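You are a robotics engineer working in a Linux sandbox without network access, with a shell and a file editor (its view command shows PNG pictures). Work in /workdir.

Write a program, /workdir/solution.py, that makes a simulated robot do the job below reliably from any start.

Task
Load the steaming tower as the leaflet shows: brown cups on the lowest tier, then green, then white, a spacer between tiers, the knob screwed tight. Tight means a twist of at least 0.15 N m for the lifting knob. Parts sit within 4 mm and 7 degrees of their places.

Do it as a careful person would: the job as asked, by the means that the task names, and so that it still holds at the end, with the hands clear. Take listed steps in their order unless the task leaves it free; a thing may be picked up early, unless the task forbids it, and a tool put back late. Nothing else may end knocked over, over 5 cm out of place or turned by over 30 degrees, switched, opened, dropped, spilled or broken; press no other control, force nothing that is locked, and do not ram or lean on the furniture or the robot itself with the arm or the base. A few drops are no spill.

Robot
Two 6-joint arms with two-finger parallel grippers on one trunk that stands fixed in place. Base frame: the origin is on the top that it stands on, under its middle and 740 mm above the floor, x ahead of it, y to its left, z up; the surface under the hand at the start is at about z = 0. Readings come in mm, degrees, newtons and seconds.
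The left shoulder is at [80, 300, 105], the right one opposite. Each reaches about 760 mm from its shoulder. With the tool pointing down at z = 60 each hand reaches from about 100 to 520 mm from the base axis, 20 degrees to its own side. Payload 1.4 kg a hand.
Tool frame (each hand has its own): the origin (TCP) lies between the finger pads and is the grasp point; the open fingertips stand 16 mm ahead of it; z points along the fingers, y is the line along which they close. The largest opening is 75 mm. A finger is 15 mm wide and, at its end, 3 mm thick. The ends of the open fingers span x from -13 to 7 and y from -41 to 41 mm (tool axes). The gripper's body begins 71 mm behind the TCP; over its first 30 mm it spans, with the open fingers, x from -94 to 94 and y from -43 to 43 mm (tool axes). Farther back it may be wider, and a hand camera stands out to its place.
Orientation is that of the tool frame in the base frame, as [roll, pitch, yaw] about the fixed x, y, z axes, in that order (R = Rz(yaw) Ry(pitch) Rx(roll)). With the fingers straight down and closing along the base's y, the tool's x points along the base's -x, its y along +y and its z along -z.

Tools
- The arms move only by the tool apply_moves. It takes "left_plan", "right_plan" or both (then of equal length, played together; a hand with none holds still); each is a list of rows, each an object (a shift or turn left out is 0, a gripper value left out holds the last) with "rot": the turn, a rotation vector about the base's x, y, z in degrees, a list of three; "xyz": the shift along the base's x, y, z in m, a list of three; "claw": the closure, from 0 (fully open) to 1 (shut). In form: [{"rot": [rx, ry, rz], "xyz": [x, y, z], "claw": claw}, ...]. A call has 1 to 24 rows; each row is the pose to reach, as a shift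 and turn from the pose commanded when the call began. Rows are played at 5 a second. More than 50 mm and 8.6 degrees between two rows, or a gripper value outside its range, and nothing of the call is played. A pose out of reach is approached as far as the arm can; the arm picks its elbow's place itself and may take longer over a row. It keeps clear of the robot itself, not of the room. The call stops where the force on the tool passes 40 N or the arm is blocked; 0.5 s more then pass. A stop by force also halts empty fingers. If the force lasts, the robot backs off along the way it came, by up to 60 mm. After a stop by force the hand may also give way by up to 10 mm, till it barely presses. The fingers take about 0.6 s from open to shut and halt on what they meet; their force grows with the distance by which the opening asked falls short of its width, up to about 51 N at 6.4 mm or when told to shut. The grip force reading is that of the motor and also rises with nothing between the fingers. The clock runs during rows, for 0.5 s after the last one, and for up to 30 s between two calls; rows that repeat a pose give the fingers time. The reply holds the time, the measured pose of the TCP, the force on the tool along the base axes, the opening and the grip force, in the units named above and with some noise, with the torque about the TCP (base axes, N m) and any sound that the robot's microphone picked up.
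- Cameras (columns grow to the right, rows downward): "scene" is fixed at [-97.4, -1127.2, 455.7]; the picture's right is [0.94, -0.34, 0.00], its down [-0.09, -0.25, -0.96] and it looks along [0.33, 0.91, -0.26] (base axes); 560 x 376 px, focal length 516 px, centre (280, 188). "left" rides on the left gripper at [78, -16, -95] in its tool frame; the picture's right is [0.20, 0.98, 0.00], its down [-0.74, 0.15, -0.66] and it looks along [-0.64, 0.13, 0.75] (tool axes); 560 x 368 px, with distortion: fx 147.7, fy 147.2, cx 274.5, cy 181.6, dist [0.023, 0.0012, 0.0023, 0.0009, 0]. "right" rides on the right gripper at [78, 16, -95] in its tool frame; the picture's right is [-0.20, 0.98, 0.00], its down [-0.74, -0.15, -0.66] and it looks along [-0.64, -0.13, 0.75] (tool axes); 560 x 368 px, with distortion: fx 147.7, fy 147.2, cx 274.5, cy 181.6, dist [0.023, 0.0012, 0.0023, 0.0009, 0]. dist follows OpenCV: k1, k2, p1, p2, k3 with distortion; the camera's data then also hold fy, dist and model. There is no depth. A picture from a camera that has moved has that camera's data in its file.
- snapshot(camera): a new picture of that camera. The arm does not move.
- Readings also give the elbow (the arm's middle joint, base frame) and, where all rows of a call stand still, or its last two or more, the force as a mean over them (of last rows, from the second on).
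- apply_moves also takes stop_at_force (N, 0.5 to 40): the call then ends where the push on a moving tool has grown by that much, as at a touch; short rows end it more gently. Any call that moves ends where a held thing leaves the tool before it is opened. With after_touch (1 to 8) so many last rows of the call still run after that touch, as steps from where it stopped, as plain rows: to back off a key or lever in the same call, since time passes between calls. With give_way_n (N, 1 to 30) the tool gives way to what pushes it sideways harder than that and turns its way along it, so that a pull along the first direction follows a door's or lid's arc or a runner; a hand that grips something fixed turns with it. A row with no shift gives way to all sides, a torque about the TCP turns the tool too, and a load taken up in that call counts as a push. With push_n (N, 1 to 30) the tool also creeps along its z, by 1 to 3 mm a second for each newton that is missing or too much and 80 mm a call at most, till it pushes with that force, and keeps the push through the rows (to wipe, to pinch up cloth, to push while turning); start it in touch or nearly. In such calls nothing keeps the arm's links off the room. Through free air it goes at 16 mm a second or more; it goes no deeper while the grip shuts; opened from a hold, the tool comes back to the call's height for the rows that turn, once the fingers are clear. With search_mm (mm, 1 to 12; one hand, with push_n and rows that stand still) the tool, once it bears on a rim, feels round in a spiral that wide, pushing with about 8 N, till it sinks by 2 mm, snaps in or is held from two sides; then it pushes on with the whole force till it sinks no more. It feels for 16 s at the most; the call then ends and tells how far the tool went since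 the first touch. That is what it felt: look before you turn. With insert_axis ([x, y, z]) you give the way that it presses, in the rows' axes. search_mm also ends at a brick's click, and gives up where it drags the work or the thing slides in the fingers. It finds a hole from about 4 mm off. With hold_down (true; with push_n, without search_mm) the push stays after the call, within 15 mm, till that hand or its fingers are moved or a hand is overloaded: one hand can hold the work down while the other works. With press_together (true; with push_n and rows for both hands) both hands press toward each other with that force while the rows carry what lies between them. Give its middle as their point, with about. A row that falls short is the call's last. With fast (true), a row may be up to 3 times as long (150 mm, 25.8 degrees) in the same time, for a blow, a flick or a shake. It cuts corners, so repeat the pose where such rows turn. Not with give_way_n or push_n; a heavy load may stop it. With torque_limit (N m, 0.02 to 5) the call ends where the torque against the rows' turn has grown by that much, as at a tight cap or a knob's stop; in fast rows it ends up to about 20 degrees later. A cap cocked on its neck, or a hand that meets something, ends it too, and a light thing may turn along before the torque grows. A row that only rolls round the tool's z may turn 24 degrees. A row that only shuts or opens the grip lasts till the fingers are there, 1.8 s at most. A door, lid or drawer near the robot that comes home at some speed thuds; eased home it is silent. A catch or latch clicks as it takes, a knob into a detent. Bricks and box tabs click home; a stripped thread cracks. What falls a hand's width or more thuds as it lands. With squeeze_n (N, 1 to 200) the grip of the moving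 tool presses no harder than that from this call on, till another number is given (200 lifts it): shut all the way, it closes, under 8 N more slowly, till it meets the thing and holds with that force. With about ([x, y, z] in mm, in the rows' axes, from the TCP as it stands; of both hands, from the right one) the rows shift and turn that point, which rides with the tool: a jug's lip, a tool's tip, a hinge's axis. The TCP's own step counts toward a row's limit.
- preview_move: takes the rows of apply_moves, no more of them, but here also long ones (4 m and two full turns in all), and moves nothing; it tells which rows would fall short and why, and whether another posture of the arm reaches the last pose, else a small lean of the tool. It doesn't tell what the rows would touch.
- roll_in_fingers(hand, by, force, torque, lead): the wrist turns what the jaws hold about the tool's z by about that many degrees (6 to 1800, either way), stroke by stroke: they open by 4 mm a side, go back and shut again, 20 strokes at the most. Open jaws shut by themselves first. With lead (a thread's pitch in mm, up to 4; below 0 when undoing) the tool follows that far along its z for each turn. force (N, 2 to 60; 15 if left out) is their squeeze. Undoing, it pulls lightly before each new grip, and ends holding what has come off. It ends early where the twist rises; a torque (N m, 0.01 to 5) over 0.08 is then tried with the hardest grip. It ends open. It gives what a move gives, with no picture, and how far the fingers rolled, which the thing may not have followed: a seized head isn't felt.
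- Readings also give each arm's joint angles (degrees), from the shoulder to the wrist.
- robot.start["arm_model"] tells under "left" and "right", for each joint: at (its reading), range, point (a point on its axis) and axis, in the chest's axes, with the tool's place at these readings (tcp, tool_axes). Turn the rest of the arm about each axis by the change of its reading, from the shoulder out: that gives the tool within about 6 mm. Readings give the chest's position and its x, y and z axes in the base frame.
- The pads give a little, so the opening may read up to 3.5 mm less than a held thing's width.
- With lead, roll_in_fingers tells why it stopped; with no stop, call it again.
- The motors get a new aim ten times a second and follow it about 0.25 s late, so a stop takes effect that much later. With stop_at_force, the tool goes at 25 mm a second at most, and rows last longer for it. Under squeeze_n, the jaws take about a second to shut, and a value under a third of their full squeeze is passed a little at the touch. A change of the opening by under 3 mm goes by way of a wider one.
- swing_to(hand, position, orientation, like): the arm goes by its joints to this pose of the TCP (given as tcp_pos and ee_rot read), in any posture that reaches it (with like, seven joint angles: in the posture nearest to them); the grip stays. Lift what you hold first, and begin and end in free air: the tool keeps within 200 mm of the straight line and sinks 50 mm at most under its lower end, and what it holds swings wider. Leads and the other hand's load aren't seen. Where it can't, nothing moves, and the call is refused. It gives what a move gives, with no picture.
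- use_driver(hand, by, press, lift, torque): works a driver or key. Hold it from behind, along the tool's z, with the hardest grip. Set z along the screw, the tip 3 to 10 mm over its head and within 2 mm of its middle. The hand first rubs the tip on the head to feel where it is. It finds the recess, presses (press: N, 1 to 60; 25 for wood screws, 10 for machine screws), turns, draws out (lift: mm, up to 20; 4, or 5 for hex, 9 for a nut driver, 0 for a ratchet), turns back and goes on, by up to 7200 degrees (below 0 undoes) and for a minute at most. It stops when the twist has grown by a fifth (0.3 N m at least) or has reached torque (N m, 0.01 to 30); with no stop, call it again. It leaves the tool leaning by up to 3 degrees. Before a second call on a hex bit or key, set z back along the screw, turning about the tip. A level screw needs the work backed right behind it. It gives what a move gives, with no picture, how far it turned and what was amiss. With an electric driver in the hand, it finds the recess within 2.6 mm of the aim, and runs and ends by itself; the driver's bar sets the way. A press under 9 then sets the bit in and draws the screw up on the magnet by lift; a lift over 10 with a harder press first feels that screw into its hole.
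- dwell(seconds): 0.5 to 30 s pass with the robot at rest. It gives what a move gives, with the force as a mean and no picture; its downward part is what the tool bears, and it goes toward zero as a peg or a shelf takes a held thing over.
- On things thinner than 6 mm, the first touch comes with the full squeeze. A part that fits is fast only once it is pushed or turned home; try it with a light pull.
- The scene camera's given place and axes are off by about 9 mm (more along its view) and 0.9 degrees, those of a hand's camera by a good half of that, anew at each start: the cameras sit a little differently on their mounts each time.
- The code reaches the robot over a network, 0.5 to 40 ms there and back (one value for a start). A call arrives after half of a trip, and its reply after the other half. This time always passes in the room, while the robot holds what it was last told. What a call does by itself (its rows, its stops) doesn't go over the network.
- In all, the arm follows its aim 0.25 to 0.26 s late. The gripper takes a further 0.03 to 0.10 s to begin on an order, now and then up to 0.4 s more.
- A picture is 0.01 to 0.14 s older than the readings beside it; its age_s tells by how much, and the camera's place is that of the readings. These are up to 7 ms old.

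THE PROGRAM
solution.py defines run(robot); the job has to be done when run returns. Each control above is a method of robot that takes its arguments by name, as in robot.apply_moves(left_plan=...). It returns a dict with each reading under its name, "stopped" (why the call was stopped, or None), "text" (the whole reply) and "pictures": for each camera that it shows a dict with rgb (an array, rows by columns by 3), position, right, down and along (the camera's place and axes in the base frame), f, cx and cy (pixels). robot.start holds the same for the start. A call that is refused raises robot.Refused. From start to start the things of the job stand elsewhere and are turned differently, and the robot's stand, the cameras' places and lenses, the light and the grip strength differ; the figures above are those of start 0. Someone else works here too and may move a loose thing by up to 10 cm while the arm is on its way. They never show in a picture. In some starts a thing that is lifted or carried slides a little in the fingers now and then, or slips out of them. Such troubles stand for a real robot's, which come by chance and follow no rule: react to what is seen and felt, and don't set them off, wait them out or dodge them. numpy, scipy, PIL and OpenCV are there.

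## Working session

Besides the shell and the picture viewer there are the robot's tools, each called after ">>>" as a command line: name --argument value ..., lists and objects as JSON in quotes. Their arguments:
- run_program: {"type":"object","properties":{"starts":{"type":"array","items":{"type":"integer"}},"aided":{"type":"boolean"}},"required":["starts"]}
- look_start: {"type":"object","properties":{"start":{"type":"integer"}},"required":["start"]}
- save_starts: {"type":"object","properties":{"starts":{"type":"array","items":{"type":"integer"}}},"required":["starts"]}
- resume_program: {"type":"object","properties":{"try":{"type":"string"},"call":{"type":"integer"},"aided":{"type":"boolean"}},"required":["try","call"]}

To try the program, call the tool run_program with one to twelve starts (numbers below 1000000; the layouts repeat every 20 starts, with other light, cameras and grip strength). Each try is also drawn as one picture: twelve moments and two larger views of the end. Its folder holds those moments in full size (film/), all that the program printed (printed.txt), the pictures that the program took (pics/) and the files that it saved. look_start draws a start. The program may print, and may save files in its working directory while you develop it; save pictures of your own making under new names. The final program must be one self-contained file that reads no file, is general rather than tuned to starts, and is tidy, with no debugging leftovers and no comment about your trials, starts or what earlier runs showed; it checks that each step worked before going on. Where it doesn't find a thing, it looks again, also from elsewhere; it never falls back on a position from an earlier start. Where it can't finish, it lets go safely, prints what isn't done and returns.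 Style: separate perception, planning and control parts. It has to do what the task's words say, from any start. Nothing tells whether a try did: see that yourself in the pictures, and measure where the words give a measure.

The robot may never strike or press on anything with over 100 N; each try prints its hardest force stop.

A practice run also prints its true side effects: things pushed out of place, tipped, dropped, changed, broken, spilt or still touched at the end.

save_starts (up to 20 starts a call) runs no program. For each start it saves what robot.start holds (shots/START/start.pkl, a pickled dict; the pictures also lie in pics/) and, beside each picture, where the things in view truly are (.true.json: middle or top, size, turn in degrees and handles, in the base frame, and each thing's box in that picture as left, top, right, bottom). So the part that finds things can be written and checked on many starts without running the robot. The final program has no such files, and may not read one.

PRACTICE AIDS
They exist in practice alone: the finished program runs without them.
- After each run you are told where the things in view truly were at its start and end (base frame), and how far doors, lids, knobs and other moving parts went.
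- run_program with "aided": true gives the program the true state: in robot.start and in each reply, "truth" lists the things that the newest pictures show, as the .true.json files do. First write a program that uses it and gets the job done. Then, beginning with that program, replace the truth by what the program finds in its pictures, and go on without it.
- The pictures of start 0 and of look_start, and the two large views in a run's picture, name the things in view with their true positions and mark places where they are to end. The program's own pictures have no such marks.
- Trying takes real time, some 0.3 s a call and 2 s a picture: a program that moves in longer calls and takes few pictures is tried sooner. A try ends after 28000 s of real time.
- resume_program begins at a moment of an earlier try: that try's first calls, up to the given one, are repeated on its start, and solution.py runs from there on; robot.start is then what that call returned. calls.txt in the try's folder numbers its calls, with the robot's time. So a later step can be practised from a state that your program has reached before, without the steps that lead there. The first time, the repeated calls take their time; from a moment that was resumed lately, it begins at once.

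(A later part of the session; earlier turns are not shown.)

```bash
cd /workdir/src; cat 40_plan.py
```

```text
# ======================================================================================
# Planning
# ======================================================================================


class Hitch(Exception):
    """A step did not work out; it can be tried again after a new look."""


class NoWay(Hitch):
    """A move cannot be planned, so nothing has moved."""


@dataclass(frozen=True)
class Grip:
    height: float       # of the pinch, over the part's face
    depth: float        # of the pinch, ahead of the TCP
    width: float
    opening: float
    squeeze: float      # N


GRIPS = {**dict.fromkeys(CUPS, Grip(-2.5, 8.0, 52.0, 70.0, 14.0)),
         "spacer": Grip(-5.0, 9.0, 20.5, 42.0, 30.0),
         "tier": Grip(HUB_TOP - 3.5, 10.0, 24.0, 44.0, 200.0),
         "knob": Grip(-9.0, 8.0, 28.5, 48.0, 30.0)}
LOW_GRIPS = {**dict.fromkeys(CUPS, Grip(-10.0, 11.5, 52.0, 70.0, 14.0)),    # for parts that have fallen over
             "spacer": Grip(-13.0, 10.0, 20.5, 42.0, 20.0),
             "tier": GRIPS["tier"],
             "knob": Grip(-9.0, 11.0, 28.5, 48.0, 20.0)}
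PINCH_X = -1.0
TILTS = np.arange(-25, 41, 5) * DEG
YAWS = np.arange(48) * np.pi / 24
HOVER = 40.0
RELEASE = 12.0      # how much the jaws open to let go
HAND_ROOM = 135.0   # from the post: beyond this, the tower does not keep a hand from a part
JOINT_MARGIN = 1.5 * DEG
# The mast and each arm's first link, as cylinders (x, y, radius, top).
ROBOT_CYLINDERS = [(0, 0, 50, 140), (0, 0, 30, 900), (30, 0, 33, 900),
                   *((*shoulder(hand)[:2], *size) for hand in SIDE for size in ((58, 150), (46, 200)))]


def raised(pose, by):
    return shift(z=by) @ pose


def pinch(kind, tilt):
    """A part's pose in the tool frame when it is pinched with the hand tilted about the jaws' line."""
    grip = GRIPS[kind]
    return shift(PINCH_X, 0, grip.depth) @ turn(Y, tilt - np.pi) @ shift(z=-grip.height)


def stance_of(hand, pose):
    """A tool pose as bearing, distance and height from the arm's foot, then roll, tilt and bank."""
    out = pose[:2, 3] - shoulder(hand)[:2]
    bearing = np.arctan2(out[1], out[0])
    angles = Rotation.from_matrix((turn(Z, -bearing) @ pose @ turn(Y, np.pi))[:3, :3]).as_euler("ZYX")
    return np.r_[bearing, norm(out), pose[2, 3], angles * [1, -1, 1]]


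def pose_of(hand, stances):
    bearing, distance, height, roll, tilt, bank = np.moveaxis(np.asarray(stances, float), -1, 0)
    poses = turn(Z, bearing + roll) @ turn(Y, -tilt) @ turn(X, bank) @ turn(Y, np.pi)
    poses[..., :3, 3] = np.stack([distance * np.cos(bearing), distance * np.sin(bearing), height], axis=-1)
    return shift(*shoulder(hand)[:2]) @ poses


def reach(model, poses, most_lean=0.0):
    """Joint angles for a list of poses, each leaning outward as little as it must; NaN if none do."""
    leans = np.arange(0, most_lean + 1e-6, 0.5 * DEG)[:, None]
    out = poses[:, :2, 3] - shoulder(model.hand)[:2]
    bearing = turn(Z, np.arctan2(out[:, 1], out[:, 0]))
    options = bearing @ turn(Y, -leans) @ inverse(bearing) @ poses
    options[..., :3, 3] = poses[:, :3, 3]
    joints = model.joints(options)
    fits = within_limits(joints, JOINT_MARGIN) & (abs(backward(model.hand, options)[..., 3:]) < WRIST_STOPS).all(-1)
    return np.where(fits.any(0)[:, None], joints[fits.argmax(0), range(len(poses))], np.nan)


def nodded(joints, by):
    """Joint angles with the tool raised by the shoulder alone."""
    return joints - np.eye(6)[1] * by / (norm(chain(joints)[:2, 3]) - SHOULDER_OFFSET)


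def surface(pieces, pitch=9.0):
    """Points spread over the faces of convex pieces."""
    points = []
    for corners in pieces:
        for a, b, c in corners[ConvexHull(corners).simplices]:
            count = int(max(norm(b - a), norm(c - a)) / pitch * 2) + 1
            points += [a + (i * (b - a) + j * (c - a)) / count for i in range(count + 1) for j in range(count + 1 - i)]
    points = np.vstack([*pieces, points])
    return points[np.unique((points / pitch).round(), axis=0, return_index=True)[1]]


@functools.cache
def hand_surface(hand, opening):
    return surface(hand_pieces(hand, opening))


def load_surface(load):
    """Points on the underside and sides of a held part, in the tool frame."""
    radius, foot = RADIUS[load.kind], -FACE[load.kind]
    under = grid(radius, 7).reshape(-1, 3)
    under = under[norm(under) < (0.6 * radius if load.kind in CUPS else radius)] + [0, 0, foot]
    return carry(load.pose, np.vstack([under, radius * compass(48) + [0, 0, foot / 2], shell(load.kind)]))


class Space:
    """The obstacles at one moment."""

    def __init__(self, world, without=()):
        self.room, self.post = world.room, carry(world.tower.pose, np.array([0, 0, STUD_TOP]))
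        self.cylinders = np.array(ROBOT_CYLINDERS + [
            (*part.pose[:2, 3], radius, part.pose[2, 3] + top)
            for part in world.parts() if part not in without for radius, top in part.cylinders()], np.float32)

    def distance(self, points, ease=0.0):
        """From points to the nearest obstacle; the table and the discs count as lower by ease."""
        x, y, z = np.moveaxis(points, -1, 0).astype(np.float32)
        nearest = np.minimum(self.room.clearance(points), z + ease)
        for cx, cy, radius, top in self.cylinders:
            if max(x.min() - cx, cx - x.max(), y.min() - cy, cy - y.max()) < radius + 55 and z.min() < top + 55:
                above = z - top + (ease if radius == RADIUS["tier"] else 0)
                nearest = np.minimum(nearest, np.maximum(np.sqrt((x - cx) ** 2 + (y - cy) ** 2) - radius, above))
        return nearest

    def spare(self, model, joints, opening, load=None):
        """For each posture, the room left round hand and load beyond the least that they need."""
        local = hand_surface(model.hand, 4 * round(opening / 4))
        need, ease = 2 + 0.035 * norm(local), np.maximum(16 - 0.4 * norm(local - [0, 0, 16]), 0)
        if load:
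            local = np.vstack([local, load_surface(load)])
            need, ease = (np.pad(a, (0, len(local) - len(a)), constant_values=v) for a, v in ((need, 2), (ease, 0)))
        spare, valid = np.full(len(joints), -np.inf), np.isfinite(joints).all(1)
        if valid.any():
            tools = model.tool(joints[valid])
            points = local @ tools[:, :3, :3].transpose(0, 2, 1) + tools[:, None, :3, 3]
            spare[valid] = np.minimum((self.distance(points, ease) - need).min(1),
                                      self.distance(forearm(model.hand, joints[valid])).min(1) - 45)
        return spare

    def crowding(self, model, joints, load=None):
        """How deep hand and load are in the zone where the post may be if the tower has been moved."""
        local = np.vstack(hand_pieces(model.hand, 60) + ([load_surface(load)] if load else []))
        tools = model.tool(joints)
        points = local @ tools[:, :3, :3].transpose(0, 2, 1) + tools[:, None, :3, 3] - self.post
        return np.maximum(np.minimum(110 - norm(points[..., :2]), 18 - points[..., 2]).max(1), 0)


def forearm(hand, joints):
    """Points along the forearm and wrist."""
    q = joints.T
    elbow = (shift(*shoulder(hand)) @ turn(Z, q[0]) @ shift(SHOULDER_OFFSET) @ turn(Y, q[1])
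             @ shift(*UPPER_ARM) @ turn(Y, q[2]))
    frames = [elbow @ shift(FOREARM[0], 0, z) for z in np.linspace(40, FOREARM[2], 6)]
    frames += [frames[-1] @ turn(Y, q[3]) @ shift(x, 0, WRIST[2]) for x in (0, -45)]
    return np.stack([frame[:, :3, 3] for frame in frames], axis=1)


def trace(model, stances, most_lean):
    """Joint angles in small steps along a line of stances."""
    line = []
    for a, b in zip(stances, stances[1:]):
        length = max(abs(b - a) * [max(a[1], b[1]), 1, 1, 100, 100, 100])
        line.append(np.linspace(a, b, int(np.ceil(length / 10)) + 1)[1:])
    return reach(model, pose_of(model.hand, np.vstack([*line, stances[-1:]])), most_lean)


def most_lean(load):
    return (15 if load and load.kind in CUPS else 25 if load else 40) * DEG


def routes(first, last):
    """Lines of stances that lead from one stance to another."""
    yield [first, last]
    for share in (0, 0.3, 0.6):
        via = np.r_[first[:2] + share * (last - first)[:2], min(first[2], last[2]), last[3:]]
        yield [first, via, last]
        yield [first, via, np.r_[via[:2], last[2:]], last]
    for inward, low in itertools.product((600, 400, 320, 240, 170), (0, 100, 135, 170, 200)):
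        high = max(low, first[2], last[2])
        ends = [np.r_[end[:2], max(end[2], min(high, 720 - 1.2 * end[1])), end[3:]] for end in (first, last)]
        inner = [np.r_[end[0], np.clip(end[1], 170, inward), high, end[3:]] for end in (first, last)]
        if low in (0, high):
            yield [first, ends[0], *inner, ends[1], last]
            yield [first, *inner, last]
        else:
            # Some turns of the hand are within the wrist's range only low down.
            turns = [[np.r_[place[:2], low, end[3:]] for end in (first, last)] for place in inner]
            yield [first, *turns[0], np.r_[inner[0][:3], last[3:]], inner[1], last]
            yield [first, inner[0], np.r_[inner[1][:3], first[3:]], *turns[1], last]


def plan_route(space, model, start, goal, opening, load=None, wary=True):
    """A clear way between two tool poses, as joint angles; a load is carried low, and a wary
    way keeps wide of the post. If need be, it begins and ends with a step aside."""
    first, last = stance_of(model.hand, start), stance_of(model.hand, goal)
    best, least, cramped = None, np.inf, 2000
    for asides in itertools.product((0, -70, 70), repeat=2):
        for route in routes(*(end + np.eye(6)[0] * aside / end[1] for end, aside in zip((first, last), asides))):
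            joints = trace(model, np.array([first, *route, last]), most_lean(load))
            if np.isnan(joints).any():
                continue
            cost = np.maximum(model.tool(joints)[:, 2, 3] * bool(load) / 80, 1) ** 2
            cost = cost.sum() + wary * space.crowding(model, joints, load).sum() / 10
            if cost < least:
                spare = space.spare(model, joints, opening, load)
                steps = np.arange(len(joints))
                wanted = np.minimum(np.minimum(spare[0] + 2 * steps, spare[-1] + 2 * steps[::-1]), 18)
                cost += 3 * np.maximum(wanted - spare, 0).sum() + cramped * (spare < np.minimum(wanted - 3, 5)).any()
                if cost < least and (spare > np.minimum(wanted - 3, 0)).all():
                    best, least = joints, cost
        if least < cramped and asides[1] >= 0:
            break
    if best is None:
        raise NoWay("no clear way was found")
    return best


def plan_viewpoint(space, model, view, tower, tried, opening, load):
    """A pose near the first one tried from where the camera sees the tower past hand and load."""
    poses = np.array([shift(*way) @ tried[0] for far in (35, 70, 130, 170, 210) for way in far * compass(16)])
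    poses[:, 2, 3] = max(tried[0][2, 3], 178)
    joints = reach(model, poses, most_lean(load))
    view, best, least = copy.copy(view), tried[0], np.inf
    for k in np.flatnonzero(space.spare(model, joints, opening, load) > 12):
        view.camera = model.camera(joints[k])
        vents = view.sample(tower.pose @ tower.deck(), VENTS[None])[1].sum()
        apart = [norm((poses[k] - pose)[:2, 3]) for pose in tried]
        cost = apart[0] + norm(view.eye(tower.pose)[:2]) - 25 * min(vents, 16)
        if min(apart) > 30 * len(tried) and cost < least:
            best, least = poses[k], cost
    return best


def plan_inspection(space, model, place):
    """Up to three poses from where the camera sees a place closely, from different sides."""
    stances = [np.r_[stance_of(model.hand, shift(*place + aside))[:2], height, roll, 0, 0]
               for aside in np.vstack([np.zeros(3), 45 * compass(6), 90 * compass(8), 150 * compass(8)])
               for height in (100, 140, 180) for roll in np.arange(-90, 91, 30) * DEG]
    joints = reach(model, pose_of(model.hand, stances), most_lean(None))
    usable = np.flatnonzero(space.spare(model, joints, 70) > 12)
    if not len(usable):
        return []
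    tools, eyes = model.tool(joints[usable]), model.camera(joints[usable])[:, :3, 3]
    x, y, z = np.einsum("ki,kij->jk", place - eyes, tools[:, :3, :3])
    past_fingers = (abs(x / z + 0.38) < 0.14) & (abs(y / z) < 0.5)
    hidden = np.clip(1 - space.distance(np.linspace(place, eyes, 16)[3:]).min(0) / 25, 0, 1)
    costs = norm(place - eyes) + 500 * ~past_fingers + 300 * hidden + 20 * space.crowding(model, joints[usable])
    ways, chosen = (place - eyes) / norm(place - eyes)[:, None], set()
    for _ in range(3):
        chosen.add(usable[costs.argmin()])
        costs += 400 * np.maximum(1 - norm(ways - ways[costs.argmin()]) / 0.65, 0)
    return pose_of(model.hand, sorted((stances[k] for k in chosen), key=lambda stance: stance[3]))


def approach_costs(space, model, tools, rise, opening):
    """How awkward it is to come straight down to each tool pose from so far above; inf if impossible."""
    shape, tools = tools.shape[:-2], tools.reshape(-1, 4, 4)
    joints = np.array([reach(model, raised(tools, by), lean) for by, lean in rise])
    joints[:, np.isnan(joints).any(axis=(0, 2))] = np.nan
    spare = np.full(len(tools), np.inf)
    for level in joints:
        alive = spare > 0
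        spare[alive] = np.minimum(spare[alive], space.spare(model, level[alive], opening))
    margin = np.minimum(joints[0] - JOINT_LOW, JOINT_HIGH - joints[0]).min(1)
    cost = (np.maximum(12 - spare, 0) ** 2 / 12 + np.maximum(6 - margin / DEG, 0) + abs(joints[0, :, 5])
            + np.maximum(68 - joints[..., 2].min(0) / DEG, 0) ** 2 / 150)
    return np.where(spare > 0, cost, np.inf).reshape(shape)


TABLE_RISE = ((0, 0), (HOVER, 8 * DEG))


def release_height(kind, seat, hold):
    """How far over its seat a part must be let go, to keep the fingertips off the disc and the post off the hand."""
    if kind == "knob":
        return 0.0
    if kind in CUPS:
        return max(1 - SEATED_RIM - carry(inverse(hold), box((-5, 5), (-35, 35), [16]))[:, 2].min(), 0.0)
    headroom = (hold[2, 3] + 61) / abs(hold[2, 2]) - 3 * abs(hold[0, 2]) - 7
    return max(STUD_TOP - headroom - seat[2, 3], 0.0)


def contact_height(kind, seat):
    """How far over its seat a part first needs to be exactly in line."""
    return 0.0 if kind in CUPS else (STUD_TOP if kind == "knob" else POST_TOP) + FACE[kind] - seat[2, 3]


def entry_height(kind, seat):
    """How far over its seat a part hangs clear of the tower."""
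    return 32.0 if kind in CUPS else STUD_TOP + FACE[kind] + 6 - seat[2, 3]


def tower_rise(kind, seat, hold, reserve=0.0):
    """The heights over a seat that a part passes, and how much it may lean there."""
    lean, lowest = 0 if reserve else 2.5 * DEG, release_height(kind, seat, hold)
    return ((lowest - reserve / 2, lean), (max(contact_height(kind, seat), lowest) + reserve, lean),
            (entry_height(kind, seat) + reserve, lean + (8 if kind in CUPS else 4) * DEG))


def tools_at(pose, holds):
    """The tool poses, for each yaw, that have a part at a pose."""
    return pose @ turn(Z, YAWS) @ inverse(holds)[..., None, :, :]


def elbow_room(space, points):
    """The level distance from places on the table to the nearest obstacle."""
    x, y, radius, _ = space.cylinders.T
    return np.minimum(space.room.clearance(points * [1, 1, 0]),
                      (norm(points[:, None, :2] - np.c_[x, y]) - radius).min(1))


def free_places(space, kind, count, hands, near=(), aloof=0.0):
    """Roomy places on the table, so far from the post, those first that suit some hands and are near some points."""
    points = grid(460, 20).reshape(-1, 3) + [300, 0, 0]
    for centre, least in ((0, 130), (space.post, aloof + RADIUS[kind]), *((shoulder(hand), 205) for hand in SIDE)):
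        points = points[norm((points - centre)[:, :2]) > least]
    room = elbow_room(space, points) - RADIUS[kind]
    cost = (sum(abs(norm((points - shoulder(hand))[:, :2]) - 300) for hand in hands)
            + sum(norm((points - point)[:, :2]) for point in near) - 4 * np.minimum(room, 50))
    chosen = []
    for k in np.argsort(cost):
        if len(chosen) < count and room[k] > 12 and all(norm(points[k] - other) > 70 for other in chosen):
            chosen.append(points[k])
    return chosen


def repeat_costs(failed, hand, tools):
    """A penalty on tool poses that are like grasps that have failed."""
    unlike = [norm(gap(grasp, tools.reshape(-1, 4, 4)) / np.repeat([30, 0.4], 3))
              for failed_hand, grasp in failed if failed_hand == hand]
    return sum(25 * np.exp(-np.reshape(distance, tools.shape[:-2]) ** 2) for distance in unlike)


@dataclass
class Transfer:
    cost: float = np.inf
    hand: str = None
    part: Part = None
    hold: np.ndarray = None     # the part's pose in the tool frame
    seat: np.ndarray = None     # on the tower, in its frame
    spot: np.ndarray = None     # on the table, where it cannot go there in one move


class Planner:
    """Chooses the part, hand, grasp and seat for the next part of a kind."""

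    def __init__(self, world, models, kind, failed=()):
        self.world, self.models, self.kind, self.failed = world, models, kind, failed
        self.holds = pinch(kind, TILTS)
        eyes = (turn(Z, YAWS) @ inverse(self.holds)[:, None])[..., :2, :]
        self.grasp_costs = {}
        for hand in models:
            # A tier is best held so that the camera looks at the tower through one of its holes.
            x, y = np.moveaxis(eyes @ MOUNT[hand][:, 3], -1, 0)
            blindness = (kind == "tier") * 1.5 * (1 - np.cos(4 * np.arctan2(y, x)))
            self.grasp_costs[hand] = (TILTS[:, None] / (10 * DEG) - 0.6) ** 2 + blindness

    def table_costs(self, hand, pose, without):
        return approach_costs(Space(self.world, without), self.models[hand], tools_at(pose, self.holds),
                              TABLE_RISE, GRIPS[self.kind].opening)

    def pick_costs(self, hand, part):
        """As table_costs, shunning grasps that hide the part from the camera or are like those that failed."""
        costs, tools = self.table_costs(hand, part.pose, [part]), tools_at(part.pose, self.holds)
        sight = np.linspace(part.pose[:3, 3], (raised(tools, HOVER) @ MOUNT[hand])[..., :3, 3], 12)[3:]
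        costs += 10 * (Space(self.world, [part]).distance(sight).min(0) < 8)
        return costs + repeat_costs(self.failed, hand, tools)

    def seat_costs(self, hand, seat):
        space, pose = Space(self.world), self.world.tower.pose @ seat
        costs = np.array([approach_costs(space, self.models[hand], tools_at(pose, hold),
                                         tower_rise(self.kind, seat, hold, 4), GRIPS[self.kind].width + RELEASE)
                          for hold in self.holds])
        if self.kind == "knob":
            strokes = [plan_stroke(space, self.models[hand], raised(pose, THREAD_LENGTH), hold) for hold in self.holds]
            costs += [[max(30 - len(stroke), 0) / 3] for stroke in strokes]
        return costs

    def best_ending(self, costs):
        """The least cost of putting down each grasp; a tier fits in four turns, the others in any."""
        ways = 4 if self.kind == "tier" else len(YAWS)
        return np.tile(costs.reshape(len(TILTS), ways, -1).min(1), ways)

    def transfer(self, hand, part, costs, **target):
        costs = costs + self.grasp_costs[hand]
        tilt, yaw = np.unravel_index(costs.argmin(), costs.shape)
        return Transfer(costs[tilt, yaw], hand, part, self.holds[tilt] @ turn(Z, -YAWS[yaw]), **target)

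    def choose(self):
        """The next transfer, leaving seats for the other parts that they too can reach."""
        parts, seats = self.world.sure(self.kind), self.world.tower.seats(self.kind)
        picks = {(hand, part): self.pick_costs(hand, part) for hand in self.models for part in parts}
        ends = {(hand, k): self.best_ending(self.seat_costs(hand, seat))
                for hand in self.models for k, seat in enumerate(seats)}
        direct = {(part, k): min((self.transfer(hand, part, picks[hand, part] + ends[hand, k], seat=seat)
                                  for hand in self.models), key=lambda move: move.cost)
                  for part in parts for k, seat in enumerate(seats)}
        order = min(itertools.permutations(range(len(seats)), len(parts)), default=[0] * len(parts),
                    key=lambda order: sum(min(direct[pair].cost, 40) for pair in zip(parts, order)))
        best = min((direct[pair] for pair in zip(parts, order)), key=lambda move: move.cost, default=Transfer())
        for part, k in zip(parts, order):
            if best.cost > 22:
                relay = self.relay(part, {hand: picks[hand, part] for hand in self.models},
                                   {hand: ends[hand, k] for hand in self.models})
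                best = min(best, relay, key=lambda move: move.cost)
        return best

    def relay(self, part, picks, ends, aloof=0.0):
        """A transfer to a place on the table, so far from the tower, from where a second one reaches the seat."""
        best = Transfer()
        hands = [*self.models, min(self.models, key=lambda hand: picks[hand].min())]
        for place in free_places(Space(self.world, [part]), self.kind, 8, hands, aloof=aloof):
            spot = upright(place, FACE[self.kind])
            there = {hand: self.table_costs(hand, spot, [part]) for hand in self.models}
            for step in range(0, len(YAWS) // 4, 2) if self.kind == "tier" else [0]:
                turned = {hand: np.roll(costs, -step, axis=1) for hand, costs in there.items()}
                onward = min(self.transfer(hand, part, turned[hand] + ends[hand]).cost for hand in self.models)
                for hand in self.models:
                    costs = picks[hand] + self.best_ending(turned[hand]) + onward + 12
                    move = self.transfer(hand, part, costs, spot=spot @ turn(Z, YAWS[step]))
                    best = min(best, move, key=lambda move: move.cost)
        return best

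    def is_hemmed_in(self, part):
        """Whether a part stands so near the tower that, were it a little off, no hand could get down to it."""
        def is_lost(off):
            return all(np.isinf(self.table_costs(hand, shift(*off) @ part.pose, [part]).min()) for hand in self.models)

        near = norm((self.world.tower.pose - part.pose)[:2, 3]) < HAND_ROOM + RADIUS[self.kind]
        return near and any(map(is_lost, 6 * compass(4)))


def plan_clearing(world, models, failed):
    """A transfer that takes a part away before the growing tower hems it in; None if there is none."""
    for kind in dict.fromkeys(LEAFLET):
        now, later = Planner(world, models, kind, failed), Planner(world.foresee(kind), models, kind)
        for part in filter(later.is_hemmed_in, world.sure(kind)):
            picks = {hand: now.pick_costs(hand, part) for hand in models}
            move = now.relay(part, picks, dict.fromkeys(models, 0.0), HAND_ROOM)
            if np.isfinite(move.cost):
                return move
    return None


ATTITUDES = (turn(Z, YAWS)[:, None] @ turn(Y, np.arange(130, 231, 5) * DEG)).reshape(-1, 4, 4)     # with level jaws


def plan_gathering(space, model, part, failed):
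    """The cost and the tool pose for taking a fallen part, with the fingers as nearly along its axis as may be."""
    grip = LOW_GRIPS[part.kind]
    tools = shift(*carry(part.pose, np.array([0, 0, grip.height]))) @ ATTITUDES @ shift(-PINCH_X, 0, -grip.depth)
    axis = part.pose[:3, 2] @ tools[:, :3, :3]
    costs = (approach_costs(space, model, tools, TABLE_RISE, grip.opening) + repeat_costs(failed, model.hand, tools)
             + 400 * abs(axis[:, 1]) + 100 * np.arccos(np.clip(-axis[:, 2], -1, 1)))
    return costs.min(), tools[costs.argmin()]


def plan_standing(space, model, load, places):
    """The pose in which to leave a held part at one of some places, as nearly upright as the hand can tilt."""
    poses = ATTITUDES @ load.pose
    axes = poses[:, :3, 2]
    poses[:, :3, 3] = axes * FACE[load.kind] / 2 + np.outer(rest_height(load.kind, axes), [0, 0, 1])
    leans, best, least = np.arccos(np.clip(axes[:, 2], -1, 1)), None, np.inf
    for rank, place in enumerate(places):
        there = shift(*place[:2]) @ poses
        costs = approach_costs(space, model, there @ inverse(load.pose), TABLE_RISE, GRIPS[load.kind].opening)
        # A part that is left lying will have to be taken again with the opposite tilt.
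        by_yaw = costs.reshape(len(YAWS), -1)
        again = np.minimum(by_yaw[:, ::-1], np.roll(by_yaw, len(YAWS) // 2, axis=0)).ravel()
        costs += rank + 100 * leans + np.minimum(again, 20) * (leans > 45 * DEG)
        if costs.min() < least:
            best, least = there[costs.argmin()], costs.min()
    if best is None:
        raise NoWay("no free place is in reach")
    return best


def plan_feeling(space, model, tower, seat):
    """A tool pose, in the tower's frame, whose jaws would pinch a spacer on a seat."""
    tools = tools_at(seat, pinch("spacer", TILTS)).reshape(-1, 4, 4)
    rise = ((0, 0), (25, 0), (entry_height("spacer", seat), 6 * DEG))
    costs = approach_costs(space, model, tower.pose @ tools, rise, GRIPS["spacer"].opening)
    if np.isinf(costs.min()):
        raise NoWay("the post cannot be felt")
    return tools[costs.argmin()]


def plan_stroke(space, model, knob, hold, start=None):
    """A clockwise run of tool poses through which a grasp can turn the knob: from a start, or else the longest."""
    middle = -stance_of(model.hand, knob @ inverse(hold))[3]
    tools = knob @ turn(Z, middle + np.arange(110, -111, -5) * DEG) @ inverse(hold)
    free = np.all([space.spare(model, reach(model, raised(tools, by)), GRIPS["knob"].opening) > -3
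                   for by in (2, -3)], axis=0)
    if start is not None:
        here = norm(gap(start, tools)[:, 3:]).argmin()
        return tools[here:here + 1 + np.cumprod(free[here + 1:]).sum()]
    runs = ndimage.label(free)[0]
    return tools[free & (runs == np.bincount(runs, free).argmax())]


def plan_twisting(space, models, knob, favourite):
    """The hand and the grasp that allow long strokes with little tilt."""
    def merit(hand, tilt):
        stroke = 5 * DEG * len(plan_stroke(space, models[hand], knob, pinch("knob", tilt)))
        return stroke - 2 * abs(tilt) + 10 * (hand == favourite and stroke > 60 * DEG)

    hand, tilt = max(itertools.product(models, TILTS), key=lambda choice: merit(*choice))
    return hand, pinch("knob", tilt)


def plan_setting(space, model, load, poses, rise):
    """Of the poses where a held part may go, and its turns there, the easiest."""
    yaws = YAWS[::len(YAWS) // 4] if load.kind == "tier" else YAWS
    goals = np.array(poses)[:, None] @ turn(Z, yaws)
    costs = approach_costs(space, model, goals @ inverse(load.pose), rise, GRIPS[load.kind].width + RELEASE)
    costs += 8 * (np.arange(len(poses)) > 0)[:, None]
    k, yaw = np.unravel_index(costs.argmin(), costs.shape)
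    if np.isinf(costs[k, yaw]):
        raise NoWay(f"the {load.kind}'s place is out of reach with this grasp")
    return k, yaws[yaw]
```

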